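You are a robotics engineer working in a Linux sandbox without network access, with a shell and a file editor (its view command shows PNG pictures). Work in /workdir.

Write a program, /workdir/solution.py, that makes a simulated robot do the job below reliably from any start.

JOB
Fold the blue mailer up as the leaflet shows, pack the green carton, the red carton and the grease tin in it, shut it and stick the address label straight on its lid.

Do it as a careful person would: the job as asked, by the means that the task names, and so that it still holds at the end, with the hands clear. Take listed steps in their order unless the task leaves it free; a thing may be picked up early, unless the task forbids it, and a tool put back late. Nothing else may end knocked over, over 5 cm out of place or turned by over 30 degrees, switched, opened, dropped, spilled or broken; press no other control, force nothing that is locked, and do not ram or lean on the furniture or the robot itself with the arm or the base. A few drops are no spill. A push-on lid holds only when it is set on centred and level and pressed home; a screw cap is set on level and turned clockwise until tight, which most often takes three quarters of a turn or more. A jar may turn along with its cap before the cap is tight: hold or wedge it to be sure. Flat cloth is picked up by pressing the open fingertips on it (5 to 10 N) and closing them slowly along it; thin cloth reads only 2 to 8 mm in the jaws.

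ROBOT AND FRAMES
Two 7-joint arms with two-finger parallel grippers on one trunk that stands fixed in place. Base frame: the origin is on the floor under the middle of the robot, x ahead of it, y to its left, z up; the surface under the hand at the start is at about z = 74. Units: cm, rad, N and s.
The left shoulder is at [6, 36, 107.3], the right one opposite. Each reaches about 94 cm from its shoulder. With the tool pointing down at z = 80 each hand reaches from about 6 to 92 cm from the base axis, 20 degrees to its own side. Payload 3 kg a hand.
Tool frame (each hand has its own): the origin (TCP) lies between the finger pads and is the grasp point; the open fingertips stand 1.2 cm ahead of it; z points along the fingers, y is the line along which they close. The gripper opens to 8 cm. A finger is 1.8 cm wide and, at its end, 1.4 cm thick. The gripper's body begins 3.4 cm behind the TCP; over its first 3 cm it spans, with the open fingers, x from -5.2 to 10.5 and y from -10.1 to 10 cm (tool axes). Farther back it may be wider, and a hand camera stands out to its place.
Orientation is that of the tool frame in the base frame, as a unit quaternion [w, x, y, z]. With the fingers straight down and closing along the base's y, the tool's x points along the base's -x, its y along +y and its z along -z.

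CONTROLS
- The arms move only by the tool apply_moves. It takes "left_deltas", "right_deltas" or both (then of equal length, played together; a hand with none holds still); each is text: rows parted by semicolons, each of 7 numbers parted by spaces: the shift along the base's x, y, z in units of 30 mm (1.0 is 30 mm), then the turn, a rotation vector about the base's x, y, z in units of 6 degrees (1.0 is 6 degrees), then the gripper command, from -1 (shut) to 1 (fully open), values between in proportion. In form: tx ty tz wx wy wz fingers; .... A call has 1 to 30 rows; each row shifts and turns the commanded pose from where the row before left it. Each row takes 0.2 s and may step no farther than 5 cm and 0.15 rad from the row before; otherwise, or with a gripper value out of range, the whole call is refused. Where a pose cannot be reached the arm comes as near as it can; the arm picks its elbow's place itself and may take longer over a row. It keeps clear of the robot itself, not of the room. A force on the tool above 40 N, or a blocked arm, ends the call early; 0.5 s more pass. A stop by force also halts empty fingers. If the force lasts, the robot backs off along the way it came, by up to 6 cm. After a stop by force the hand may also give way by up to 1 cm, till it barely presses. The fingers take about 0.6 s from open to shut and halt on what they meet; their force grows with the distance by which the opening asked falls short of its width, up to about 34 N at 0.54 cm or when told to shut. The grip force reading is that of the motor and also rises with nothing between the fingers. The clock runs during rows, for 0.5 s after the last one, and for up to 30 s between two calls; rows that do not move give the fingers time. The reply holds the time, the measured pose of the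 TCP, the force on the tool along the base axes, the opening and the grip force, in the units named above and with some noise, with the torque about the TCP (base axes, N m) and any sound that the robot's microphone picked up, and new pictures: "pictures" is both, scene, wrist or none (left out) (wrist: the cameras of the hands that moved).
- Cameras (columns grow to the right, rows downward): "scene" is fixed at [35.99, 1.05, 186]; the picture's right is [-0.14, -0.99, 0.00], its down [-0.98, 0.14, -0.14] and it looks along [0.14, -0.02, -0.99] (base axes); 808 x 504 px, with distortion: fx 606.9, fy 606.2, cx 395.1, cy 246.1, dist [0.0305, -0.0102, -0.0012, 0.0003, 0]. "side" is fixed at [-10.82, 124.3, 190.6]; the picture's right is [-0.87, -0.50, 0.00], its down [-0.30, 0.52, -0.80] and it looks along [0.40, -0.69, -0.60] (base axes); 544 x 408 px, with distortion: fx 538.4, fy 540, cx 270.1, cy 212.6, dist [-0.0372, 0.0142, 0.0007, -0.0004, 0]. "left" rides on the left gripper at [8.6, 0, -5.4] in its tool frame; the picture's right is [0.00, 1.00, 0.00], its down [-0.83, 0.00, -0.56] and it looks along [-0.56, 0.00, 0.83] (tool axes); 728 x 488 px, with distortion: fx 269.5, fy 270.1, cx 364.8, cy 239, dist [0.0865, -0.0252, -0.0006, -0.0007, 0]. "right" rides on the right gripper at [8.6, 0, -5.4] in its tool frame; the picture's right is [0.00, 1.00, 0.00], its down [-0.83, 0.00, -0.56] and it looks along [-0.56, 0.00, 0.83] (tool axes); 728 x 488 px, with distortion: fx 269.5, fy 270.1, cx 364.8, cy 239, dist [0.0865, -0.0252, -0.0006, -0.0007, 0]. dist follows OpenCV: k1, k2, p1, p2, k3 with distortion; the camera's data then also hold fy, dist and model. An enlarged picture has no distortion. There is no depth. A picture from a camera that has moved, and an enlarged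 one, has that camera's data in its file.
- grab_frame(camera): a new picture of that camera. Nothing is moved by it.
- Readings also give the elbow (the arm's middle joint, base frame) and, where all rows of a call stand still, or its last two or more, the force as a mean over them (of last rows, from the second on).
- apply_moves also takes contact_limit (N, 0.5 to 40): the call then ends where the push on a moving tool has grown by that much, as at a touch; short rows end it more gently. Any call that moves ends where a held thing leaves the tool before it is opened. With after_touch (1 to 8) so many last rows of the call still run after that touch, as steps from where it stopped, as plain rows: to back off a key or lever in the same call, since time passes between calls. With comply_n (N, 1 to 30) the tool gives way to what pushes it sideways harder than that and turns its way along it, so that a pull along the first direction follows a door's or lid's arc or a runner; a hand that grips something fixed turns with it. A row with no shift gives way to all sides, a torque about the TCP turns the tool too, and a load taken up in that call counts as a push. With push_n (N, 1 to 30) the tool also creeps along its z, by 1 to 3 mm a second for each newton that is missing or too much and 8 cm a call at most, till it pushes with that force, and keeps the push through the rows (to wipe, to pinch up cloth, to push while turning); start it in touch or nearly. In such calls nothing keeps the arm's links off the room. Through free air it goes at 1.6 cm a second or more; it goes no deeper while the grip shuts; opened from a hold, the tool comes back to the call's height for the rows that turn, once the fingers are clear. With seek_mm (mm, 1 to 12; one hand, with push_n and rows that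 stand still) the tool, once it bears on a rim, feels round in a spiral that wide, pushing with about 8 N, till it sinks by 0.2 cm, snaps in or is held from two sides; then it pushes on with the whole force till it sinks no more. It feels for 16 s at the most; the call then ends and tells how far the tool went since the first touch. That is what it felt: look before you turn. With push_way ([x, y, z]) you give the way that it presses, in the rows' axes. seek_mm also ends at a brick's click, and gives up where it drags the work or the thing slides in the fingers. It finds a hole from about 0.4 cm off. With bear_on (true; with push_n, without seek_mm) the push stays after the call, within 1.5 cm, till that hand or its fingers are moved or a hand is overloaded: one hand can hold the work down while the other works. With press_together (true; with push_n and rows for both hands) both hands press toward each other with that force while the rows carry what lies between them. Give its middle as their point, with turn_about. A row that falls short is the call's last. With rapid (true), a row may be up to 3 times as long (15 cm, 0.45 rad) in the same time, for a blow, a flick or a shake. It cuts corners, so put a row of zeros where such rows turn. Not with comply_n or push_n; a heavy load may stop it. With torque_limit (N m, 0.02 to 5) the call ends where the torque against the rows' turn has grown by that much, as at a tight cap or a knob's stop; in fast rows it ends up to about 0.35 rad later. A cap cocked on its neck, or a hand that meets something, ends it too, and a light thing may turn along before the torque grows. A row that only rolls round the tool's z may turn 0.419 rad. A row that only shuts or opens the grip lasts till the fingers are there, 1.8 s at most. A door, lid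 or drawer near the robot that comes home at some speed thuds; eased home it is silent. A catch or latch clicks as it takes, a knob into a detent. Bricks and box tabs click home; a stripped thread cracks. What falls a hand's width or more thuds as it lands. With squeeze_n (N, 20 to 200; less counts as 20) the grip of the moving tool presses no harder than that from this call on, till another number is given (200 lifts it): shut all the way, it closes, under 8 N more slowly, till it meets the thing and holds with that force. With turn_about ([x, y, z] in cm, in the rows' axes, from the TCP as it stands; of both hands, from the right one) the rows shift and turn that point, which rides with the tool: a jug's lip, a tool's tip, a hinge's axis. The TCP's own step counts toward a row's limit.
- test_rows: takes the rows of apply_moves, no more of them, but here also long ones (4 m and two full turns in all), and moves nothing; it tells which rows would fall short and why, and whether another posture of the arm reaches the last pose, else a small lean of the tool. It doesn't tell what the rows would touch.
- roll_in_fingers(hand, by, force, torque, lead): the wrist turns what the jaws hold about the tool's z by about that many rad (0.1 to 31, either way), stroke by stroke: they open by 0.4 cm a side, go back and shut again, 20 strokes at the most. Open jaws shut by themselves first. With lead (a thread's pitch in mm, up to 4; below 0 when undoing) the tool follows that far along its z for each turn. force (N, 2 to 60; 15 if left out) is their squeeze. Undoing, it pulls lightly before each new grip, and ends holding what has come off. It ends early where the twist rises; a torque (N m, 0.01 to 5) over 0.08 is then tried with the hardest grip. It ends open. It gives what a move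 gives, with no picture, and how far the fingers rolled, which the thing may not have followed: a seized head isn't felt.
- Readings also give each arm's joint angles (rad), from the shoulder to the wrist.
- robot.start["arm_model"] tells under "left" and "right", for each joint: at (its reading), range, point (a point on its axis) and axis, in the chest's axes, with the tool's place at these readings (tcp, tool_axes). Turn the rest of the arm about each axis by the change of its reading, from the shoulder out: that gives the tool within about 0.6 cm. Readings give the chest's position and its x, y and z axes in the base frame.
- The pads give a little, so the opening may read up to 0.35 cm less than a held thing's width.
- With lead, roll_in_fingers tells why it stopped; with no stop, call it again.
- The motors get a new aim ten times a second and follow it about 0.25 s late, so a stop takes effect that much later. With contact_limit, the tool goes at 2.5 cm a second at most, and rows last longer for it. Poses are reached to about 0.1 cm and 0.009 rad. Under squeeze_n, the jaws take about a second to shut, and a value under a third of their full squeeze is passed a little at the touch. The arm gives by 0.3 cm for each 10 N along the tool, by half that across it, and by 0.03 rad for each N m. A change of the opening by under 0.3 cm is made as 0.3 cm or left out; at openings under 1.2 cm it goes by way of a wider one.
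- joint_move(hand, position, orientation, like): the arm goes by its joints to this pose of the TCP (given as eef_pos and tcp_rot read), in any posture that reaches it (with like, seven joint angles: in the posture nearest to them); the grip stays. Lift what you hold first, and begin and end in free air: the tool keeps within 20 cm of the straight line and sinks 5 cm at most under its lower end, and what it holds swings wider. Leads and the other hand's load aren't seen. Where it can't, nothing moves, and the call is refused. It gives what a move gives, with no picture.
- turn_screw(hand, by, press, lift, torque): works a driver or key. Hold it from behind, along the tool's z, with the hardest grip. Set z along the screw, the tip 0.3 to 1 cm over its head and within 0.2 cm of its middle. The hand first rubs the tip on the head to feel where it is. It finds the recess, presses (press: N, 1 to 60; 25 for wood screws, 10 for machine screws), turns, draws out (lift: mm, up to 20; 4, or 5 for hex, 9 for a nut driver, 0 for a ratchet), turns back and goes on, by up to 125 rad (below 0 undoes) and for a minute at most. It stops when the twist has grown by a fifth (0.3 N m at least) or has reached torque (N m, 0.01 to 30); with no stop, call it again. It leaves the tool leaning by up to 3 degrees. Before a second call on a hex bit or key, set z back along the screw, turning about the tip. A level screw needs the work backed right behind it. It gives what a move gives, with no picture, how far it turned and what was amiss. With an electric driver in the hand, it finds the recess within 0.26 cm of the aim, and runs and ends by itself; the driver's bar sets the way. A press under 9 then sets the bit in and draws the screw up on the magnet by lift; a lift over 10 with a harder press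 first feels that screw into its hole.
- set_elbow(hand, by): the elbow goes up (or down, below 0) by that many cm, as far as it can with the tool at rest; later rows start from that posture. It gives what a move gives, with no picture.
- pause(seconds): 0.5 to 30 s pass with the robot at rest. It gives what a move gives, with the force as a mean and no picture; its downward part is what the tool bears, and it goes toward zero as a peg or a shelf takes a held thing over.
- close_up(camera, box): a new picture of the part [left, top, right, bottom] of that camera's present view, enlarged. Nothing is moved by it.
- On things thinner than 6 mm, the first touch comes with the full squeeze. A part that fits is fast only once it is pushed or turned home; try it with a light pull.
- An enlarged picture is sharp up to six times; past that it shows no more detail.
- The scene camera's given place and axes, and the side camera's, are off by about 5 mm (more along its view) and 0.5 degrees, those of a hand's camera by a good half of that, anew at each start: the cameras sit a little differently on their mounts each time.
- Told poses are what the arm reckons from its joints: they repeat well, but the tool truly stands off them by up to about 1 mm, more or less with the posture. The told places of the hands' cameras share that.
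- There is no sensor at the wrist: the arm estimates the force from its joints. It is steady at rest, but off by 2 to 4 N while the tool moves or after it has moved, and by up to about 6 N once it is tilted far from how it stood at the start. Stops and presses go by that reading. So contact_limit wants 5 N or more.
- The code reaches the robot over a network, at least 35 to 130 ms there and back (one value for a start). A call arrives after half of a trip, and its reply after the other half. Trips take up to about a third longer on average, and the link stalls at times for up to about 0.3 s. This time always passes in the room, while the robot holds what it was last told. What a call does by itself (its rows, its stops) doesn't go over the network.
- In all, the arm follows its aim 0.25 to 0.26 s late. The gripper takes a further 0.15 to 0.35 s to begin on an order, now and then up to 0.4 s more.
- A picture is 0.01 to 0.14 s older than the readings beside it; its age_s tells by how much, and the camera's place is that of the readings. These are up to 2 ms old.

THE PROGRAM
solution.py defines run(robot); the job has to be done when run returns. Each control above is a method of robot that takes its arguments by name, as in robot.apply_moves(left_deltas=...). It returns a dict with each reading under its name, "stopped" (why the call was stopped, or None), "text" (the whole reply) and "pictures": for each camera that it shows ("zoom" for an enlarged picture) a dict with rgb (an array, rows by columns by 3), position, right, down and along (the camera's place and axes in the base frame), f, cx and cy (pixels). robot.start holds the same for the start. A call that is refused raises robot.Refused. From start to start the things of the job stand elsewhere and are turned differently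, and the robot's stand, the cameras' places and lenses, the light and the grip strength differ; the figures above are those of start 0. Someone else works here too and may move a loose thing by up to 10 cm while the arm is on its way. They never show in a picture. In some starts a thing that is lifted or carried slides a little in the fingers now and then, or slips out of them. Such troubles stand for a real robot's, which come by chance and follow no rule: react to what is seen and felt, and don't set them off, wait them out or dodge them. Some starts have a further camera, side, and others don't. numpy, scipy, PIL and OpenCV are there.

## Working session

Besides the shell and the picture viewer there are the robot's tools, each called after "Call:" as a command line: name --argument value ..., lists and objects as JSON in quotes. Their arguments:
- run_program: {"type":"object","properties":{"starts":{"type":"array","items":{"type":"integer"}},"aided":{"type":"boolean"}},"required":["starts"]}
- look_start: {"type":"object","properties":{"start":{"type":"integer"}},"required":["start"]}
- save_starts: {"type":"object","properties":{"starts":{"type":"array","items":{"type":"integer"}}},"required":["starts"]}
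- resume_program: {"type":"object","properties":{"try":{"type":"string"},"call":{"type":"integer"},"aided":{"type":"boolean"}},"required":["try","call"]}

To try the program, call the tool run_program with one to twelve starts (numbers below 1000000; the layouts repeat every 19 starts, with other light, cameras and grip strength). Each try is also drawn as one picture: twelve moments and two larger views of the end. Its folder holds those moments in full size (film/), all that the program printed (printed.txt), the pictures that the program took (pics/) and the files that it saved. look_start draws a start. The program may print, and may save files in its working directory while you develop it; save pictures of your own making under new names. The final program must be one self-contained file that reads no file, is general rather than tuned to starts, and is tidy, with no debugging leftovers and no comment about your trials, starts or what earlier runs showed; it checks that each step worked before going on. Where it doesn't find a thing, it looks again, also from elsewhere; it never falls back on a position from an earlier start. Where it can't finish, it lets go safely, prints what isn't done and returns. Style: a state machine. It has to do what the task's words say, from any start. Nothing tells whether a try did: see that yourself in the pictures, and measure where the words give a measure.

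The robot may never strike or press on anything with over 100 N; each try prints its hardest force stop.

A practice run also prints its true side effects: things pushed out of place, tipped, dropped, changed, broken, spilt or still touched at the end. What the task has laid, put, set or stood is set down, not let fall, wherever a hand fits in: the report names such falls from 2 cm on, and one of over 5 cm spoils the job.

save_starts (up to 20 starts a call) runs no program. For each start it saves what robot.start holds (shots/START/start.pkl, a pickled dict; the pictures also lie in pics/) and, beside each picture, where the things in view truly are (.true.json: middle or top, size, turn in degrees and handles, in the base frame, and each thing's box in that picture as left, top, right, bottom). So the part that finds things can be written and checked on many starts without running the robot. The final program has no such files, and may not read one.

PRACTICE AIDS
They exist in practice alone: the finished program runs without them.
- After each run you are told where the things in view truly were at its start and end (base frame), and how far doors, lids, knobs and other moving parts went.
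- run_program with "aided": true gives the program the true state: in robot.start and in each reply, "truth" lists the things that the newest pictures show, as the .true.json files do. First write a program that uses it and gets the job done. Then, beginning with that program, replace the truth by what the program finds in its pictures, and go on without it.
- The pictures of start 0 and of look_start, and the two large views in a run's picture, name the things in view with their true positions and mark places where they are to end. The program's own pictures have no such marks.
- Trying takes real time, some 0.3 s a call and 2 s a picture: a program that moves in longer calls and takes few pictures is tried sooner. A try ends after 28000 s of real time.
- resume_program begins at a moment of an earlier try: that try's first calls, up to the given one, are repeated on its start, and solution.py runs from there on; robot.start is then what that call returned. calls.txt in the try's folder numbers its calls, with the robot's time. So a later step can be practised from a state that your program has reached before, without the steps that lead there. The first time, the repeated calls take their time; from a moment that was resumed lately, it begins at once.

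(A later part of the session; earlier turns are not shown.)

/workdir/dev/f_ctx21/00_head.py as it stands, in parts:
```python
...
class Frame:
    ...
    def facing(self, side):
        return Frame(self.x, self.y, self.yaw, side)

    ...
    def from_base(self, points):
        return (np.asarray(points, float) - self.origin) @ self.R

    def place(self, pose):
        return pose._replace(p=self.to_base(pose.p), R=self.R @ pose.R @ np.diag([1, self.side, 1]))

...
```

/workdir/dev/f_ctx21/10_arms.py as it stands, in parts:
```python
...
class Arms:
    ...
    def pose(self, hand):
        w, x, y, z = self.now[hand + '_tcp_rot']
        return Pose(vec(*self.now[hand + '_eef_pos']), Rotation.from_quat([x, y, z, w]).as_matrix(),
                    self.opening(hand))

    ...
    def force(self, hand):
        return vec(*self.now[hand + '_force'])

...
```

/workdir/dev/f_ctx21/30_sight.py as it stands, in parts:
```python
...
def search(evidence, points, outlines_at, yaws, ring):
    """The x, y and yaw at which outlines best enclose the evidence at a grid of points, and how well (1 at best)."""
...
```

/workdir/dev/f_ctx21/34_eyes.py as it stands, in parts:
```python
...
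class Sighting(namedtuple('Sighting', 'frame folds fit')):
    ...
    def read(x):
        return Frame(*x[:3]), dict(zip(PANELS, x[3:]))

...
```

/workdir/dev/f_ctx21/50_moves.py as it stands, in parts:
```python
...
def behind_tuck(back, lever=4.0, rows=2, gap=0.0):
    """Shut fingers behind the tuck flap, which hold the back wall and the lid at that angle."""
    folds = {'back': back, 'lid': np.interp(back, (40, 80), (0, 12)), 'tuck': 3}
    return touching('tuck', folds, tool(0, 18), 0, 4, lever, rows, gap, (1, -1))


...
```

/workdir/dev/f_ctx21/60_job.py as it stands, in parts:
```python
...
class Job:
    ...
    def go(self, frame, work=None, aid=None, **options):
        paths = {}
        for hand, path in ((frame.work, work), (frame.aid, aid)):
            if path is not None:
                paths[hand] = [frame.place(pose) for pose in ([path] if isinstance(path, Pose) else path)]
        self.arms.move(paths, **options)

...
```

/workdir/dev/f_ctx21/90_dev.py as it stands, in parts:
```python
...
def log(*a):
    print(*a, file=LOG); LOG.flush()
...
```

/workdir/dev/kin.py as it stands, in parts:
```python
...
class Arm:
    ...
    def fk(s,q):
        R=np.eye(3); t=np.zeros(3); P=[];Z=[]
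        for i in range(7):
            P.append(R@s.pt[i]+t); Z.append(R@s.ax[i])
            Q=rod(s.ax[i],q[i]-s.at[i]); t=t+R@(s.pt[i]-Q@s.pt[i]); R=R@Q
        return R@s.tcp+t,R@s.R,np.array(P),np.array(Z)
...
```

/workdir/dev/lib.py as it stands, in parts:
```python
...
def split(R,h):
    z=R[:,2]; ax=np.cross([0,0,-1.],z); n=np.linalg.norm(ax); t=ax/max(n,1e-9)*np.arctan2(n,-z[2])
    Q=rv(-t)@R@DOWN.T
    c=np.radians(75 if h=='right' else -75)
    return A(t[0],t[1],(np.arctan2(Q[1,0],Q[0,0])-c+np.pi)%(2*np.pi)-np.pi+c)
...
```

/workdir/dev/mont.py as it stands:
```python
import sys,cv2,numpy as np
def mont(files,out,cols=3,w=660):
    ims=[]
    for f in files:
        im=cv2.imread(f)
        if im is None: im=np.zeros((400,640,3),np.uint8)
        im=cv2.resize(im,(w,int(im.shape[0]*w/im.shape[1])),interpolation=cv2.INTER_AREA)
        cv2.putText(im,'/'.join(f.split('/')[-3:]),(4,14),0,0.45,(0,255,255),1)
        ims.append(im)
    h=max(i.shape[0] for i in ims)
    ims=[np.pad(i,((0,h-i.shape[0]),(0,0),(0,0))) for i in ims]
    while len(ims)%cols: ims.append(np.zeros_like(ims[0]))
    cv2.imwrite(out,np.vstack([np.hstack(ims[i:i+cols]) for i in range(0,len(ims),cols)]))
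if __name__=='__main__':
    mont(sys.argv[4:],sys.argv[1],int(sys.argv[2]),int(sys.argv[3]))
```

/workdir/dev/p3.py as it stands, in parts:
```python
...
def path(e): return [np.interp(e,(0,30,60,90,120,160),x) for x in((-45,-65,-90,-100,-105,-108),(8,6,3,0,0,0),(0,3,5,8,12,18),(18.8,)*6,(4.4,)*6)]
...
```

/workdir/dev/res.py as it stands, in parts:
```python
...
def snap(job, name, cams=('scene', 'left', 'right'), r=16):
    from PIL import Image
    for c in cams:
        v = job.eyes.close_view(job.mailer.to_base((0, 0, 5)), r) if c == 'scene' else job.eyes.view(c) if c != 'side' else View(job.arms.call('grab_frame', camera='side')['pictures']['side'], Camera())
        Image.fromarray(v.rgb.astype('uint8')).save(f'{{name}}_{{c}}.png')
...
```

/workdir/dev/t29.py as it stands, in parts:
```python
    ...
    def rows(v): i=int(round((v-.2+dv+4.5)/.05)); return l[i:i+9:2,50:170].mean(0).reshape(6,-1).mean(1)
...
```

```bash
cd /workdir; python3 - <<'E'
import json,glob
for run in sorted(glob.glob('runs/1[2-5]*')):
    try: R=[json.loads(l) for l in open(run+'/rows.jsonl')]
    except: continue
    L=open(run+'/log.txt').read().split('\n')
    i=[k for k,l in enumerate(L) if ' back_wall:' in l and l.startswith('#') and ('o7.9' in l or 'o8.0' in l) and '| l ' in l]
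    if not i: continue
    k=max(j for j in i if j<i[0]+3)
    n=int(L[k].split()[0][1:])
    q=[r['q'] for r in R if r['h']=='left' and r['n']>n][:1]
    print(run[5:],L[k][12:][-45:],q, 'STOP' if 'stopped' in L[k+1] else '')
E
```

```text
120_start41 k_wall:1432 | l e0.83 F-5,3,24 o8.00 el26,34  [[-0.03, 0.431, 0.319, 2.594, 0.34, 0.094, -1.639]] 
120_start42 k_wall:1432 | l e0.81 F-7,4,21 o8.00 el27,30  [[0.188, 0.494, 0.208, 2.426, 0.367, 0.18, -1.567]] 
120_start43 k_wall:1432 | l e0.86 F-3,6,23 o8.00 el27,34  [[-0.019, 0.457, 0.29, 2.525, 0.274, 0.14, -1.607]] 
120_start46 k_wall:1432 | l e0.81 F-6,1,22 o8.00 el26,30  [[0.213, 0.461, 0.108, 2.457, 0.593, 0.206, -1.84]] 
120_start47 k_wall:1432 | l e0.80 F-6,5,20 o8.00 el26,30  [[0.23, 0.452, 0.12, 2.482, 0.627, 0.188, -1.845]] 
120_start48 k_wall:1432 | l e0.82 F-8,4,20 o8.01 el25,25  [[0.49, 0.49, -0.04, 2.386, 0.735, 0.255, -1.833]] 
120_start50 k_wall:1432 | l e0.79 F-8,6,20 o7.99 el27,28  [[0.288, 0.534, 0.168, 2.332, 0.33, 0.234, -1.527]] 
120_start51 k_wall:1432 | l e0.84 F-5,6,20 o7.98 el27,29  [[0.243, 0.504, 0.192, 2.4, 0.375, 0.187, -1.531]] 
120_start52 k_wall:1432 | l e0.84 F-5,3,21 o8.01 el27,32  [[0.089, 0.464, 0.202, 2.477, 0.436, 0.178, -1.726]] 
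120_start53 k_wall:1432 | l e0.82 F-7,5,25 o7.99 el23,23  [[0.642, 0.469, -0.072, 2.443, 0.958, 0.194, -1.763]] 
120_start55 k_wall:1432 | l e0.84 F-6,4,22 o8.00 el26,34  [[0.005, 0.438, 0.223, 2.532, 0.487, 0.164, -1.847]] 
120_start56 k_wall:1432 | l e0.82 F-6,5,22 o8.02 el28,30  [[0.147, 0.531, 0.276, 2.384, 0.127, 0.182, -1.319]] 
125_start19 k_wall:1526 | l e0.80 F-5,3,23 o8.00 el26,33  [[0.026, 0.443, 0.267, 2.545, 0.384, 0.133, -1.686]] 
125_start20 k_wall:1526 | l e0.78 F-6,7,23 o7.99 el25,28  [[0.269, 0.428, 0.251, 2.578, 0.613, 0.082, -1.689]] 
125_start21 k_wall:1526 | l e0.75 F-6,4,20 o7.98 el27,28  [[0.284, 0.51, 0.173, 2.391, 0.38, 0.192, -1.508]] 
125_start22 k_wall:1526 | l e0.78 F-4,3,24 o7.98 el26,33  [[-0.024, 0.431, 0.321, 2.599, 0.339, 0.094, -1.644]] 
125_start24 k_wall:1526 | l e0.82 F-4,2,21 o8.02 el27,33  [[0.019, 0.454, 0.265, 2.524, 0.342, 0.141, -1.649]] 
125_start26 k_wall:1526 | l e0.77 F-6,3,20 o7.99 el26,32  [[0.105, 0.44, 0.154, 2.51, 0.574, 0.185, -1.895]] 
125_start27 k_wall:1526 | l e0.82 F-4,5,21 o7.98 el26,31  [[0.161, 0.463, 0.15, 2.466, 0.515, 0.194, -1.785]] 
125_start31 k_wall:1526 | l e0.89 F-6,5,24 o8.01 el26,26  [[0.401, 0.524, 0.079, 2.33, 0.49, 0.251, -1.646]] 
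126_start19 k_wall:1543 | l e0.81 F-4,4,22 o8.00 el26,33  [[-0.002, 0.449, 0.286, 2.546, 0.319, 0.126, -1.625]] 
126_start20 k_wall:1543 | l e0.79 F-7,8,25 o7.99 el25,30  [[0.171, 0.433, 0.312, 2.601, 0.422, 0.058, -1.545]] 
126_start23 k_wall:1543 | l e0.85 F-4,4,22 o7.99 el28,32  [[0.052, 0.504, 0.293, 2.44, 0.136, 0.164, -1.401]] 
126_start24 k_wall:1543 | l e0.81 F-3,2,20 o8.02 el27,33  [[0.01, 0.454, 0.274, 2.525, 0.347, 0.141, -1.66]] 
126_start27 k_wall:1543 | l e0.82 F-6,7,22 o7.98 el26,30  [[0.19, 0.463, 0.124, 2.457, 0.56, 0.204, -1.822]] 
126_start31 k_wall:1543 | l e0.90 F-7,6,26 o7.98 el27,26  [[0.398, 0.529, 0.077, 2.318, 0.489, 0.26, -1.656]] 
131_start80 k_wall:1555 | l e0.80 F-6,1,19 o8.01 el27,32  [[0.077, 0.499, 0.279, 2.449, 0.194, 0.159, -1.435]] 
131_start82 k_wall:1555 | l e0.83 F-8,4,24 o7.99 el27,34  [[-0.068, 0.483, 0.311, 2.484, 0.147, 0.161, -1.508]] 
136_start85 k_wall:1555 | l e0.81 F-5,4,21 o7.99 el26,31  [[0.141, 0.459, 0.19, 2.487, 0.469, 0.171, -1.731]] 
136_start88 k_wall:1555 | l e0.84 F-7,6,19 o8.00 el27,28  [[0.295, 0.527, 0.164, 2.342, 0.342, 0.227, -1.525]] 
136_start89 k_wall:1555 | l e0.79 F-6,5,23 o8.00 el26,27  [[0.326, 0.501, 0.129, 2.393, 0.49, 0.202, -1.614]] 
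136_start94 k_wall:1555 | l e0.84 F-6,3,19 o7.99 el27,29  [[0.22, 0.508, 0.211, 2.398, 0.305, 0.187, -1.478]] 
139_start85 k_wall:1555 | l e0.79 F-5,6,21 o7.99 el26,31  [[0.133, 0.459, 0.195, 2.487, 0.454, 0.169, -1.719]] 
139_start88 k_wall:1555 | l e0.84 F-6,5,20 o8.00 el27,28  [[0.293, 0.527, 0.166, 2.344, 0.344, 0.225, -1.525]] 
139_start89 k_wall:1555 | l e0.82 F-7,3,23 o8.00 el26,27  [[0.328, 0.489, 0.127, 2.416, 0.525, 0.19, -1.637]] 
139_start94 k_wall:1555 | l e0.83 F-5,4,20 o7.99 el27,29  [[0.225, 0.51, 0.211, 2.398, 0.298, 0.183, -1.456]] 
141_start93 k_wall:1555 | l e0.86 F-6,4,23 o8.00 el26,36  [[-0.147, 0.449, 0.321, 2.555, 0.192, 0.136, -1.621]] 
146_start100 k_wall:1572 | l e0.82 F-5,5,24 o8.01 el26,33  [[0.037, 0.452, 0.253, 2.522, 0.375, 0.147, -1.679]] 
146_start102 k_wall:1572 | l e0.84 F-6,4,25 o7.99 el26,32  [[0.106, 0.436, 0.152, 2.515, 0.602, 0.182, -1.913]] 
146_start11 k_wall:1572 | l e0.80 F-3,2,26 o7.99 el18,15  [[-1.861, -0.607, 2.358, 2.477, 1.408, 0.56, -2.325]] STOP
146_start12 k_wall:1572 | l e0.82 F-4,5,22 o7.99 el26,25  [[0.464, 0.525, 0.019, 2.32, 0.569, 0.269, -1.703]] 
146_start3 k_wall:1572 | l e0.84 F-6,5,22 o7.98 el26,34  [[-0.068, 0.44, 0.344, 2.592, 0.244, 0.093, -1.569]] 
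146_start6 k_wall:1572 | l e0.84 F-6,2,22 o7.98 el27,35  [[-0.091, 0.485, 0.326, 2.487, 0.096, 0.161, -1.48]] 
147_start11 k_wall:1573 | l e0.81 F-6,4,23 o8.01 el25,31  [[0.108, 0.422, 0.271, 2.585, 0.572, 0.103, -1.787]] 
148_start11 k_wall:1573 | l e0.79 F-5,5,23 o8.01 el26,32  [[0.044, 0.428, 0.311, 2.595, 0.428, 0.089, -1.679]] 
150_start109 k_wall:1573 | l e0.82 F-4,5,22 o7.98 el25,26  [[0.515, 0.475, -0.141, 2.416, 0.876, 0.29, -2.053]] STOP
150_start114 k_wall:1573 | l e0.85 F-4,4,22 o8.00 el25,28  [[0.347, 0.438, 0.016, 2.491, 0.784, 0.213, -1.984]] 
150_start115 k_wall:1573 | l e0.79 F-3,3,20 o7.99 el23,25  [[0.503, 0.421, 0.066, 2.543, 0.92, 0.143, -1.913]] 
150_start118 k_wall:1573 | l e0.84 F-4,3,20 o7.99 el26,28  [[0.309, 0.485, 0.115, 2.417, 0.529, 0.202, -1.686]] 
```

```bash
cd /workdir; cat dev/kin.py | head -60; ls runs/150_start109/film
```

```text
import pickle
_S=pickle.load(open('/workdir/shots/0/start.pkl','rb'))
def rod(a,t):
    K=np.array([[0,-a[2],a[1]],[a[2],0,-a[0]],[-a[1],a[0],0]]); return np.eye(3)+np.sin(t)*K+(1-np.cos(t))*K@K
class Arm:
    def __init__(s,h,S=_S):
        m=S['arm_model'][h]; s.at=np.array(m['at']); s.rg=np.array(m['range']); c=np.array(S['chest position'])
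        s.pt=np.array(m['point'])+c; s.ax=np.array(m['axis']); s.ax/=np.linalg.norm(s.ax,axis=1)[:,None]; s.tcp=np.array(m['tcp'])+c; s.R=np.array(m['tool_axes']).T
    def fk(s,q):
        R=np.eye(3); t=np.zeros(3); P=[];Z=[]
        for i in range(7):
            P.append(R@s.pt[i]+t); Z.append(R@s.ax[i])
            Q=rod(s.ax[i],q[i]-s.at[i]); t=t+R@(s.pt[i]-Q@s.pt[i]); R=R@Q
        return R@s.tcp+t,R@s.R,np.array(P),np.array(Z)
    def ik(s,p,R,q,it=60,pull=0):
        q=np.array(q,float); q0=q.copy(); lo,hi=s.rg[:,0]+.05,s.rg[:,1]-.05
        for k in range(it):
            a,Q,P,Z=s.fk(q); e=np.r_[(p-a)/30,Rot.from_matrix(R@Q.T).as_rotvec()]
            if np.abs(e).max()<1e-3: return q
            J=np.vstack([np.cross(Z,a-P).T/30,Z.T])
            d=np.linalg.solve(J.T@J+2e-3*np.eye(7),J.T@e); n=q+d; sat=(n<lo)|(n>hi)
            if sat.any(): J=J*~sat; d=np.linalg.solve(J.T@J+2e-3*np.eye(7),J.T@e)
            q=np.clip(q+d*min(1,.5/max(1e-9,np.abs(d).max())),lo,hi)
        return None
    def margin(s,q): return np.minimum(q-s.rg[:,0],s.rg[:,1]-q).min()
00_0s.png
01_21s.png
02_43s.png
03_84s.png
04_102s.png
05_144s.png
06_179s.png
07_223s.png
08_268s.png
09_335s.png
10_394s.png
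11_464s.png
```

```bash
cd /workdir; cat > dev/c_a.py <<'E'
def custom(self):
    frame = self.mailer.facing(1); back = 45
    self.arms.aim['left'] = self.arms.aim['left']
    snap(self, 'a0', ('scene', 'left'), 30)
    for i, angle in enumerate((50, 60, 70, 85, 95, 105, 115, 125, 132, 137)):
        try: self.go(frame, [behind_tuck(angle, np.interp(angle, (42, 90), (5, 3.6)))])
        except Trouble as e: log(e); snap(self, 'z', ('scene', 'left', 'right'), 30); return
        log(angle, self.arms.force('left'), self.arms.force('right'), self.arms.pose('left').p)
        if angle >= 70: snap(self, 'a%d' % angle, ('scene', 'left'), 30)
E
python3 dev/res.py runs/150_start109 67 dev/c_a.py
```

```text
back_wall 50 [50.54, 2.44, -89.93]
```

Call:
resume_program --try "runs/150_start109" --call 67 --aided true

```text
start 109: the program ran to its end; ended at 192 s after 23 calls; force stops 1, the hardest at 40 N; side effects: none; picture: runs/151_start109/film.png
truly, at the start (base frame, cm): blue mailer middle [51.8, -2.1, 74.1], turned -97.0 degrees; green carton middle [53.8, 49.3, 75.6], turned -32.0 degrees; blue mailer inside top [52.2, -2.1, 74.3], turned -97.0 degrees; red carton middle [49.7, 42.7, 75.6], turned -32.0 degrees; grease tin middle [45.6, 36.3, 75.6], turned -32.0 degrees; address label middle [59.1, -28.8, 81.5], turned -100.0 degrees; blue mailer front wall middle [42.8, -1.0, 74.1], turned to 0.0 degrees (shut 90.0, open 0.0); blue mailer right front ear middle [41.5, -13.0, 74.1], turned to -0.0 degrees (shut 90.0, open 0.0); blue mailer right outer wall middle [50.3, -15.3, 74.1], turned to -0.0 degrees (shut 90.0, open 0.0); blue mailer back wall middle [60.9, -3.1, 74.1], turned to -0.0 degrees (shut 90.0, open 0.0); order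 board middle [49.6, 42.5, 74.4], turned -32.0 degrees; blue mailer left inner wall middle [54.2, 18.6, 74.1], turned to 0.0 degrees (shut 90.0, open 0.0); blue mailer left front ear middle [44.3, 10.9, 74.1], turned to -0.0 degrees (shut 90.0, open 0.0); blue mailer right wall top middle [49.9, -19.1, 74.1], turned to 0.0 degrees (shut 90.0, open 0.0); blue mailer left outer wall middle [53.3, 11.1, 74.1], turned to -0.0 degrees (shut 90.0, open 0.0); blue mailer right back ear middle [59.3, -15.0, 74.1], turned to 0.0 degrees (shut 90.0, open 0.0)
truly, at the end (base frame, cm): blue mailer middle [45.6, -0.1, 78.4], turned -116.0 degrees; green carton middle [53.8, 49.3, 75.6], turned -32.0 degrees; blue mailer inside top [45.9, -0.3, 78.2], turned -116.0 degrees; red carton middle [49.7, 42.7, 75.6], turned -32.0 degrees; grease tin middle [45.6, 36.3, 75.6], turned -32.0 degrees; address label middle [59.1, -28.8, 81.5], turned -100.0 degrees; label feeder middle [63.3, -29.6, 77.7], turned -100.0 degrees; order board middle [49.6, 42.5, 74.4], turned -32.0 degrees; blue mailer left inner wall middle [54.8, 18.5, 78.4], turned to 0.1 degrees (shut 90.0, open 0.0); blue mailer left front ear middle [49.3, 11.4, 85.3], turned to -9.7 degrees (shut 90.0, open 0.0); teal swim shirt middle [73.7, -52.9, 77.2], its own corners (two of the hem, then the upper outer ends) [[81.6, -52.5, 74.1], [74.4, -53.3, 74.1], [68.8, -43.1, 74.1], [79.2, -60.6, 74.1]], the middle of its top edge [65.3, -50.7, 74.5], 21% lying open; blue mailer left wall top middle [53.2, 15.2, 78.4], turned to -0.2 degrees (shut 90.0, open 0.0); blue mailer right lid wing middle [55.0, -17.4, 74.2], turned to 1.0 degrees (shut 90.0, open 0.0); blue mailer left outer wall middle [51.5, 11.8, 78.4], turned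 to 0.1 degrees (shut 90.0, open 0.0); blue mailer right front ear middle [38.7, -10.0, 85.3], turned to -9.7 degrees (shut 90.0, open 0.0); orange towel middle [69.8, 61.0, 75.9], its own corners [[66.8, 56.2, 74.3], [61.2, 64.6, 74.3], [64.7, 65.9, 78.0], [82.1, 52.5, 74.3]], 36% lying open
truly, parts that move: blue mailer front wall turns from 90 (shut) to 0 (open) degrees: 0 at the start, 0 to 145.5 on the way, 85.8 at the end; blue mailer right front ear turns from 90 (shut) to 0 (open) degrees: -0 at the start, -24.8 to -0 on the way, -9.7 at the end; blue mailer right outer wall turns from 90 (shut) to 0 (open) degrees: -0 at the start, -0 to 2 on the way, -0 at the end; blue mailer back wall turns from 90 (shut) to 0 (open) degrees: -0 at the start, -0 to 101 on the way, 79.6 at the end; blue mailer left inner wall turns from 90 (shut) to 0 (open) degrees: 0 at the start, 0 to 0.6 on the way, 0.1 at the end; blue mailer left front ear turns from 90 (shut) to 0 (open) degrees: -0 at the start, -24.8 to -0 on the way, -9.7 at the end; blue mailer right wall top turns from 90 (shut) to 0 (open) degrees: 0 at the start, -0.1 to 0 on the way, -0.1 at the end; blue mailer left outer wall turns from 90 (shut) to 0 (open) degrees: -0 at the start, -0.1 to 0.1 on the way, 0.1 at the end
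Not done: fold the mailer, pack the green carton, pack the red carton, pack the grease tin, shut the lid, stick the label
```

```bash
cd /workdir/runs/151_start109; cut -c1-220 log.txt | grep -v "^CAL\|^STATE"; ls *.png; python3 /workdir/dev/mont.py /workdir/v/m1.png 3 520 $(ls a*_scene.png z_scene.png a*_left.png z_left.png z_right.png| grep -v a0_left | grep -v a70_left)
```

```text
#4 t=173  | r e0.06 F2,-1,0 o0.00 el30,-25 
50 [-2.9  5.5 21.1] [ 2.3 -1.1  0.5] [50.57 22.27 75.62]
#5 t=174  | r e0.12 F4,0,2 o0.00 el27,-26 
60 [-3.3  5.4 21.2] [ 4.1 -0.4  2.2] [50.58 22.27 75.62]
#6 t=175  | r e0.34 F4,0,6 o0.00 el23,-27 
70 [-2.9  5.6 21.3] [3.9 0.  6.3] [50.58 22.27 75.62]
#9 t=178  | r e0.10 F1,-1,0 o0.00 el19,-28 
85 [-3.4  4.8 21.8] [ 1.2 -1.1  0.1] [50.59 22.26 75.62]
#12 t=180  | r e0.03 F2,0,0 o0.00 el16,-29 
95 [-3.2  4.8 21.6] [1.8 0.3 0.4] [50.59 22.26 75.62]
#15 t=182  | r e1.61 F0,-1,1 o0.00 el15,-29 stopped in row 2 (left hand): the force on the tool passed its limit at 40 N (the readings are  the left forearm leant on something, up to 11 N
stopped in row 2 (left hand): the force on the tool passed its limit at 40 N (the readings are from after the stop); the commanded pose is now the measured one
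#19 t=185 withdraw:2047 | l e0.12 F2,-1,2 o7.98 el25,26 | r e0.08 F2,0,0 o1.99 el15,-29 
#20 t=187 withdraw:2047 | l e0.12 F3,1,0 o7.98 el19,29 | r e0.06 F1,0,-1 o1.99 el13,-30 
#21 t=189 withdraw:2047 | l e0.11 F5,0,-1 o7.98 el10,37 | r e0.19 F1,1,0 o1.99 el2,-37 
#22 t=192 withdraw:2050 | l e0.13 F3,0,-2 o7.98 el12,38 | r e0.15 F-1,0,-1 o1.99 el12,-37 
a0_left.png
a0_scene.png
a70_left.png
a70_scene.png
a85_left.png
a85_scene.png
a95_left.png
a95_scene.png
film.png
z_left.png
z_right.png
z_scene.png
```

View /workdir/v/m1.png

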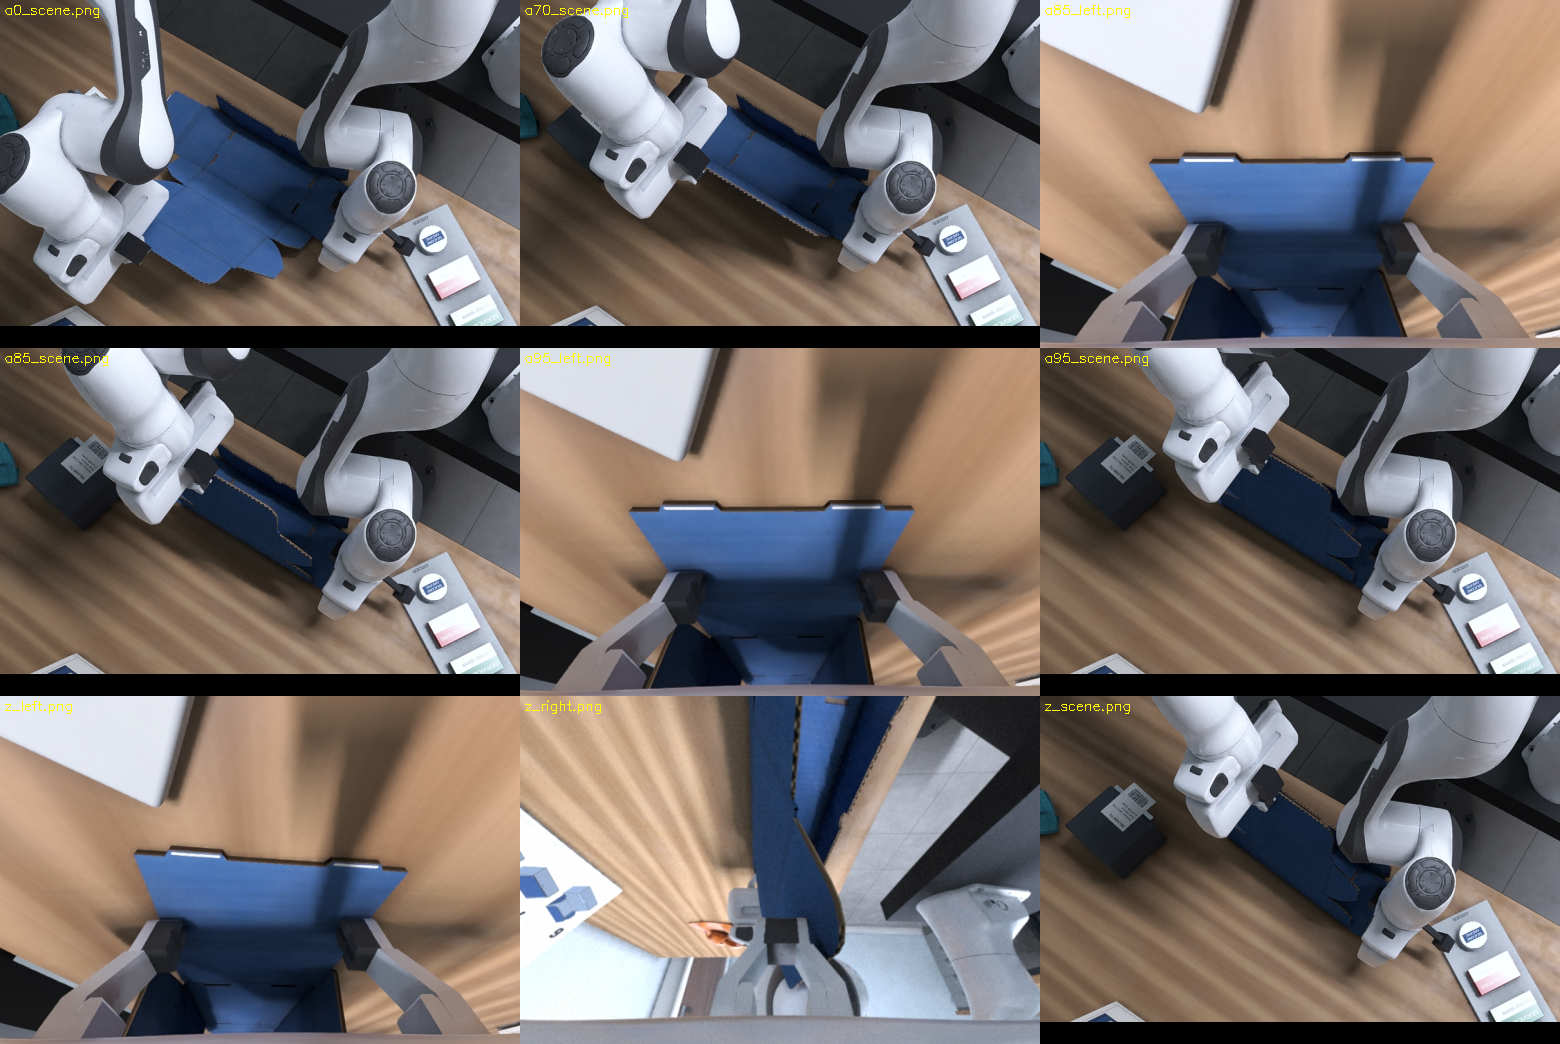

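```bash
cd /workdir; cat > dev/h3.py <<'E'
import json,glob,sys,numpy as np
sys.path.insert(0,'/workdir/dev')
from scipy.spatial.transform import Rotation as Rot
exec(open('/workdir/dev/kin.py').read())
g={}
for f in ('00_head','10_arms','20_card'): exec(open('/workdir/dev/f/%s.py'%f).read(),g)
A=Arm('left'); np.set_printoptions(precision=2,suppress=True,linewidth=200)
pts=[]
for b in range(85,140,3):
    fo={'back':b,'lid':12,'tuck':3}
    for n in ('tuck','left wing','lid'):
        o=g['PANELS'][n].outline
        for a,c in zip(o,np.roll(o,-1,0)):
            for t in np.linspace(0,1,6): pts.append(g['on_panel'](n,fo,*(a+(c-a)*t)))
pts=np.array(pts)
def margin(q):
    p,R,P,Z=A.fk(np.array(q)); tip=p+R[:,2]*1.28
    F=g['Frame'](tip[0]-0,tip[1]-19.8,-90)
    # wrist centre: intersection of axes 5 and 6
    n=np.cross(Z[4],Z[5]); M=np.c_[Z[4],-Z[5],n]; s=np.linalg.solve(M,P[5]-P[4]); w=P[4]+s[0]*Z[4]
    W=F.from_base(w); z6=Z[5]@F.R
    if z6[0]<0: z6=-z6
    knuckle=W+8*z6
    return W,z6,np.linalg.norm(pts-knuckle,axis=1).min(),tip
if __name__=='__main__':
  out=[]
  for run in sorted(glob.glob('runs/1[2-5]*')):
    try: R=[json.loads(l) for l in open(run+'/rows.jsonl')]
    except: continue
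    L=open(run+'/log.txt').read().split('\n')
    i=[k for k,l in enumerate(L) if ' back_wall:' in l and l.startswith('#') and ('o7.9' in l or 'o8.0' in l) and '| l ' in l]
    if not i: continue
    k=max(j for j in i if j<i[0]+3); n=int(L[k].split()[0][1:])
    q=[r['q'] for r in R if r['h']=='left' and r['n']>n][0]
    W,z6,m,tip=margin(q); out.append((m,run[5:],np.array(q),W,z6,tip[:2],'STOP' if 'stopped' in L[k+1] else ''))
  out.sort(key=lambda o:o[0])
  for o in out[:12]+out[12::6]: print('%.1f'%o[0],*o[1:])
E
python3 dev/h3.py
```

```text
4.4 146_start11 [-1.86 -0.61  2.36  2.48  1.41  0.56 -2.33] [-17.62  -6.44  23.08] [0.73 0.67 0.12] [45.88 20.98] STOP
5.6 150_start109 [ 0.52  0.47 -0.14  2.42  0.88  0.29 -2.05] [-19.7   -7.89  22.66] [0.88 0.44 0.15] [50.55 21.79] STOP
5.8 150_start114 [ 0.35  0.44  0.02  2.49  0.78  0.21 -1.98] [-20.04  -8.09  22.63] [0.91 0.4  0.15] [48.71 22.59] 
6.1 150_start115 [ 0.5   0.42  0.07  2.54  0.92  0.14 -1.91] [-20.51  -8.3   22.47] [0.93 0.34 0.16] [44.04 16.16] 
6.2 120_start53 [ 0.64  0.47 -0.07  2.44  0.96  0.19 -1.76] [-20.44  -8.86  22.3 ] [0.92 0.35 0.17] [47.25 14.67] 
6.2 146_start102 [ 0.11  0.44  0.15  2.52  0.6   0.18 -1.91] [-20.6   -8.32  22.51] [0.93 0.34 0.16] [49.33 25.77] 
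6.4 125_start26 [ 0.1   0.44  0.15  2.51  0.57  0.18 -1.9 ] [-20.79  -8.32  22.45] [0.94 0.32 0.16] [49.45 25.51] 
6.7 120_start47 [ 0.23  0.45  0.12  2.48  0.63  0.19 -1.84] [-21.17  -8.46  22.38] [0.95 0.28 0.16] [49.4  21.73] 
6.8 120_start46 [ 0.21  0.46  0.11  2.46  0.59  0.21 -1.84] [-21.22  -8.51  22.42] [0.95 0.27 0.16] [50.58 22.49] 
6.8 120_start55 [ 0.01  0.44  0.22  2.53  0.49  0.16 -1.85] [-21.26  -8.46  22.39] [0.95 0.27 0.17] [49.15 26.18] 
6.8 120_start48 [ 0.49  0.49 -0.04  2.39  0.73  0.26 -1.83] [-21.28  -8.5   22.43] [0.95 0.25 0.16] [50.7  17.04] 
6.9 126_start27 [ 0.19  0.46  0.12  2.46  0.56  0.2  -1.82] [-21.4   -8.53  22.38] [0.96 0.25 0.17] [50.66 22.54] 
7.1 125_start27 [ 0.16  0.46  0.15  2.47  0.52  0.19 -1.78] [-21.67  -8.56  22.29] [0.96 0.21 0.16] [50.43 22.44] 
7.9 125_start20 [ 0.27  0.43  0.25  2.58  0.61  0.08 -1.69] [-22.53  -8.71  22.16] [0.98 0.12 0.17] [44.13 15.95] 
8.2 120_start41 [-0.03  0.43  0.32  2.59  0.34  0.09 -1.64] [-22.81  -8.85  22.13] [0.98 0.08 0.17] [46.91 22.88] 
8.6 136_start89 [ 0.33  0.5   0.13  2.39  0.49  0.2  -1.61] [-23.21  -8.76  22.02] [0.98 0.04 0.17] [50.54 15.  ] 
9.2 126_start20 [ 0.17  0.43  0.31  2.6   0.42  0.06 -1.54] [-23.77  -8.76  21.95] [ 0.99 -0.03  0.17] [44.   16.05] 
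9.9 136_start88 [ 0.29  0.53  0.16  2.34  0.34  0.23 -1.52] [-24.41  -8.56  21.99] [ 0.98 -0.1   0.17] [51.65 13.02] 
11.5 120_start56 [ 0.15  0.53  0.28  2.38  0.13  0.18 -1.32] [-25.79  -8.45  21.59] [ 0.95 -0.25  0.17] [50.87 13.42] 
```

```bash
cd /workdir; cat > dev/h4.py <<'E'
exec(open('/workdir/dev/h3.py').read().split("if __name__")[0])
from scipy.optimize import minimize
print(A.rg)
def nearest(p,R,like):
    def con(q):
        a,Q,_,_=A.fk(q); return np.r_[(p-a)/30,Rot.from_matrix(R@Q.T).as_rotvec()]
    q0=A.ik(p,R,like)
    return minimize(lambda q:((q-like)**2).sum(),q0,constraints=dict(type='eq',fun=con),bounds=A.rg+(.05,-.05)).x
for like in ([0,.25,.35,2.35,.15,.4,-1.4],[-.1,.25,.45,2.35,0,.4,-1.3]):
  print(like)
  for x in (43,47,52):
    for y in (-8,0,7):
        F=g['Frame'](x,y,-90); t=F.place(g['tips_at']((-20.5,0,.15),g['tool'](180,10),8,corner=(.85,0,1.28)))
        q=nearest(t.p+(0,0,12),t.R,np.array(like)); h=q
        for dz in np.arange(11,-1,-1): q=A.ik(t.p+(0,0,dz),t.R,q)
        print(x,y,h,q,'%.1f'%margin(q)[2],A.fk(q)[2][3])
E
python3 dev/h4.py
```

```text
[[-2.86  2.86]
 [-1.73  1.73]
 [-2.86  2.86]
 [ 0.1   3.04]
 [-2.86  2.86]
 [-0.58  3.12]
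 [-3.65  2.08]]
[0, 0.25, 0.35, 2.35, 0.15, 0.4, -1.4]
43 -8 [ 0.1   0.05  0.47  2.64  0.34  0.38 -1.31] [ 0.2   0.46  0.33  2.58  0.19  0.04 -1.26] 12.1 [ 25.99  29.09 132.19]
43 0 [ 0.05 -0.04  0.36  2.74  0.45  0.4  -1.57] [ 0.04  0.41  0.38  2.66  0.49  0.03 -1.68] 8.1 [ 25.54  32.14 133.19]
43 7 [ 0.   -0.09  0.24  2.79  0.47  0.44 -1.75] [-0.07  0.38  0.35  2.69  0.71  0.06 -2.02] 5.7 [ 25.03  34.39 133.8 ]
47 -8 [ 0.07  0.14  0.44  2.53  0.24  0.41 -1.28] [ 0.18  0.5   0.31  2.48  0.11  0.11 -1.23] 12.3 [ 27.27  29.67 131.27]
47 0 [-0.01  0.05  0.37  2.63  0.35  0.43 -1.53] [ 0.03  0.45  0.32  2.57  0.29  0.1  -1.55] 9.3 [ 26.73  32.82 132.34]
47 7 [-0.08  0.01  0.28  2.67  0.39  0.46 -1.72] [-0.09  0.42  0.3   2.6   0.44  0.11 -1.82] 6.9 [ 26.19  35.3  132.97]
52 -8 [ 0.07  0.24  0.38  2.39  0.16  0.46 -1.27] [ 0.15  0.56  0.28  2.33  0.06  0.2  -1.24] 12.3 [ 28.88  30.12 129.86]
52 0 [-0.05  0.17  0.36  2.47  0.24  0.47 -1.48] [ 0.01  0.51  0.29  2.42  0.16  0.19 -1.47] 10.0 [ 28.35  33.44 130.98]
52 7 [-0.13  0.13  0.3   2.52  0.29  0.49 -1.66] [-0.1   0.48  0.27  2.46  0.25  0.2  -1.68] 8.0 [ 27.8   36.08 131.62]
[-0.1, 0.25, 0.45, 2.35, 0, 0.4, -1.3]
43 -8 [-0.02  0.05  0.59  2.64  0.32  0.37 -1.3 ] [ 0.17  0.46  0.35  2.59  0.07  0.04 -1.17] 13.0 [ 26.31  29.74 132.1 ]
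43 0 [-0.03 -0.04  0.45  2.74  0.46  0.41 -1.57] [ 0.01  0.42  0.39  2.67  0.39  0.02 -1.6 ] 8.8 [ 25.71  32.72 133.14]
43 7 [-0.07 -0.09  0.32  2.79  0.48  0.44 -1.76] [-0.11  0.38  0.39  2.7   0.63  0.05 -1.96] 6.0 [ 25.13  35.09 133.76]
47 -8 [-0.06  0.15  0.56  2.54  0.19  0.41 -1.25] [ 0.12  0.51  0.34  2.48 -0.03  0.11 -1.13] 13.4 [ 27.71  30.64 131.11]
47 0 [-0.13  0.06  0.49  2.63  0.34  0.43 -1.52] [-0.03  0.46  0.35  2.57  0.17  0.09 -1.45] 10.1 [ 26.97  33.7  132.24]
47 7 [-0.18  0.01  0.38  2.67  0.39  0.46 -1.71] [-0.15  0.42  0.34  2.61  0.34  0.1  -1.74] 7.6 [ 26.29  36.19 132.89]
52 -8 [-0.06  0.25  0.51  2.39  0.08  0.46 -1.21] [ 0.08  0.57  0.34  2.33 -0.08  0.2  -1.13] 13.4 [ 29.39  31.4  129.63]
52 0 [-0.19  0.18  0.49  2.48  0.19  0.47 -1.44] [-0.06  0.52  0.34  2.42  0.02  0.18 -1.37] 11.0 [ 28.66  34.71 130.79]
52 7 [-0.27  0.13  0.43  2.52  0.25  0.49 -1.63] [-0.18  0.49  0.32  2.47  0.12  0.19 -1.59] 8.9 [ 27.93  37.34 131.47]
```

```bash
cd /workdir; sed -i 's/^for like in .*/for like in ([-.5,.25,.8,2.35,-.3,.4,-1.0],[-.8,.25,1.0,2.35,-.5,.4,-.8]):/' dev/h4.py; python3 dev/h4.py | tail -20
```

```text
[-0.5, 0.25, 0.8, 2.35, -0.3, 0.4, -1.0]
43 -8 [-0.6   0.11  1.14  2.65  0.15  0.36 -1.18] [ 0.02  0.49  0.39  2.57 -0.4   0.05 -0.8 ] 15.9 [ 27.6   32.34 131.53]
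43 0 [-0.35 -0.05  0.77  2.74  0.5   0.41 -1.6 ] [-0.08  0.43  0.41  2.69  0.07  0.01 -1.35] 11.1 [ 26.18  34.4  132.94]
43 7 [-0.35 -0.1   0.61  2.78  0.54  0.45 -1.8 ] [-0.24  0.4   0.44  2.73  0.31  0.02 -1.71] 7.8 [ 25.36  37.14 133.58]
47 -8 [-0.55  0.24  1.01  2.54 -0.12  0.4  -1.03] [-0.08  0.56  0.45  2.45 -0.5   0.14 -0.77] 16.0 [ 29.25  34.31 130.18]
47 0 [-0.64  0.09  0.98  2.63  0.23  0.41 -1.44] [-0.2   0.49  0.43  2.57 -0.27  0.09 -1.12] 13.6 [ 27.76  36.82 131.65]
47 7 [-0.57  0.01  0.77  2.67  0.38  0.45 -1.71] [-0.3   0.45  0.42  2.62 -0.04  0.09 -1.46] 10.1 [ 26.56  38.95 132.51]
52 -8 [-0.45  0.35  0.87  2.38 -0.23  0.47 -0.99] [-0.15  0.64  0.5   2.3  -0.51  0.25 -0.82] 15.8 [ 30.92  35.69 128.42]
52 0 [-0.69  0.28  0.95  2.48 -0.13  0.46 -1.22] [-0.31  0.59  0.5   2.4  -0.46  0.22 -1.  ] 14.7 [ 29.6   39.46 129.62]
52 7 [-0.84  0.22  0.97  2.52 -0.01  0.47 -1.44] [-0.45  0.55  0.5   2.45 -0.4   0.21 -1.2 ] 12.7 [ 28.23  42.44 130.35]
[-0.8, 0.25, 1.0, 2.35, -0.5, 0.4, -0.8]
43 -8 [-0.91  0.32  1.36  2.64 -0.41  0.39 -0.77] [-0.16  0.55  0.5   2.52 -0.83  0.12 -0.48] 17.6 [ 29.02  35.67 130.47]
43 0 [-1.35  0.41  1.55  2.73 -0.6   0.44 -0.82] [-0.44  0.53  0.56  2.6  -0.98  0.12 -0.55] 17.2 [ 27.86  41.57 130.92]
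43 7 [-1.62  0.5   1.62  2.77 -0.72  0.51 -0.92] [-0.75  0.56  0.65  2.64 -1.1   0.17 -0.65] 16.7 [ 25.64  47.56 130.7 ]
47 -8 [-0.75  0.36  1.17  2.52 -0.42  0.44 -0.81] [-0.23  0.61  0.56  2.42 -0.79  0.2  -0.56] 17.1 [ 30.26  37.26 129.13]
47 0 [-1.14  0.37  1.37  2.62 -0.45  0.45 -0.95] [-0.46  0.58  0.59  2.51 -0.83  0.18 -0.7 ] 16.4 [ 28.7   42.08 129.99]
47 7 [-1.42  0.43  1.47  2.66 -0.55  0.49 -1.04] [-0.71  0.59  0.65  2.55 -0.91  0.22 -0.8 ] 15.8 [ 26.67  47.16 130.  ]
52 -8 [-0.63  0.46  1.03  2.37 -0.47  0.51 -0.82] [-0.29  0.7   0.62  2.28 -0.76  0.31 -0.64] 16.7 [ 31.79  38.77 127.16]
52 0 [-0.91  0.41  1.14  2.46 -0.43  0.5  -1.  ] [-0.48  0.66  0.63  2.37 -0.75  0.28 -0.8 ] 15.9 [ 30.03  42.99 128.29]
52 7 [-1.14  0.41  1.22  2.51 -0.42  0.52 -1.15] [-0.66  0.64  0.65  2.42 -0.76  0.29 -0.94] 15.1 [ 28.13  46.9  128.71]
```

```bash
cd /workdir; cat runs/1[2-5]*/log.txt | grep "LOOK stand_back" | python3 -c "
import sys,re,collections,numpy as np
D=collections.defaultdict(list)
for l in sys.stdin:
    w=re.search(r'stand_back:\d+<(\w+)',l).group(1); D[w].append(float(re.search(r's=([\d.]+)',l).group(1)))
for w,v in D.items(): print(w,len(v),np.percentile(v,[0,2,10,50,90]).round(2))
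"; cat dev/g4.py | head -40
```

```text
front_wall 47 [0.87 0.88 0.89 0.92 0.93]
square_up 42 [0.65 0.81 0.87 0.91 0.93]
back_wall 48 [0.74 0.74 0.77 0.8  0.84]
side_wall 92 [0.68 0.68 0.71 0.78 0.83]
recentre 12 [0.68 0.68 0.69 0.76 0.81]
place 90 [0.62 0.64 0.69 0.78 0.81]
wing 62 [0.73 0.75 0.77 0.82 0.85]
crease_tuck 21 [0.73 0.75 0.77 0.83 0.86]
shut 21 [0.67 0.71 0.79 0.84 0.89]
stick_label 22 [0.82 0.82 0.84 0.85 0.89]
smooth_label 49 [0.81 0.83 0.85 0.86 0.87]
overhang 42 [0.92 0.93 0.93 0.94 0.95]
recover 207 [0.   0.05 0.64 0.77 0.82]
move_box 62 [0.59 0.62 0.67 0.77 0.81]
topple 8 [0.58 0.58 0.59 0.7  0.74]
make_room 29 [0.72 0.73 0.73 0.74 0.75]
import sys,time; sys.path.insert(0,'/workdir/dev')
from tinset import *
cv2.setNumThreads(1)
g=load_code(); globals().update(g)
lo,hi=map(float,sys.argv[1:3])
C=Carton(Colour(lambda blue, green, light: ramp(green, lo, hi) * ramp(blue - 1.2 * green, 0.6, 0.3), (-1, 1, 0)))
start={}
R=pickle.load(open('/workdir/dev/set_green.pkl','rb'))
for r in R:
    t=r['t']
    if abs(t['centre'][2]-75.6)<.05: start.setdefault(int(r['run'].split('start')[1])%19,(*t['centre'][:2],76.4,t['yaw']))
res=dict(ok=0,miss=0,bad=0); E=[]
for r in R:
    V=views_of(g,r); t=r['t']; B=json.loads(r['B']) if isinstance(r['B'],str) else r['B']
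    P=grid(B[0]-4,B[1],-62,66,76.4,CELL) if r['whole'] else around(r['near'],16)
    f=C.find(V,P)
    k='miss' if not f else 'bad' if np.linalg.norm(f.top[:2]-t['centre'][:2])>1 or (t['tilt']<10 and abs(wrap(f.yaw-t['yaw']))>5) else 'ok'
    res[k]+=1
    if k=='bad': print(r['files'][0][0][14:],t['centre'],t['yaw'],t['tilt'],f.top.round(1),round(f.yaw),round(f.height,1))
    if k=='ok': E.append(np.linalg.norm(f.top[:2]-t['centre'][:2]))
print(lo,hi,res,np.percentile(E,[50,90,99]).round(2))
# whole table with the carton painted out
fp=0
for run in sorted(glob.glob('/workdir/runs/13[05]_*')+glob.glob('/workdir/runs/145_*')):
    st=int(run.split('start')[1]); cams={n:Camera() for n in ('scene','left','right')}
    fs=sorted(f for f in glob.glob(run+'/pics/*.png') if '/000_' not in f)
    V=[View(picture(f),cams[f[:-4].split('_')[-1]]) for f in fs[:5]]
    x=vec(*start[st%19])
    for v in V:
        box=np.array([(u,w,z) for u in (-5,5) for w in (-3.5,3.5) for z in (0.3,-2)])@rot_z(x[3]).T+x[:3]; px=v.project(box)
        if px.min()>-3000: cv2.fillConvexPoly(v.rgb,cv2.convexHull(px.astype(np.int32)),(150,150,150))
    for c in cams.values(): c.balance([v for v in V if v.camera is c])
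    f=C.find(V,grid(22,80,-62,66,76.4,CELL))
    if f: fp+=1; print('FP',st,x,f)
print('fp',fp)
```

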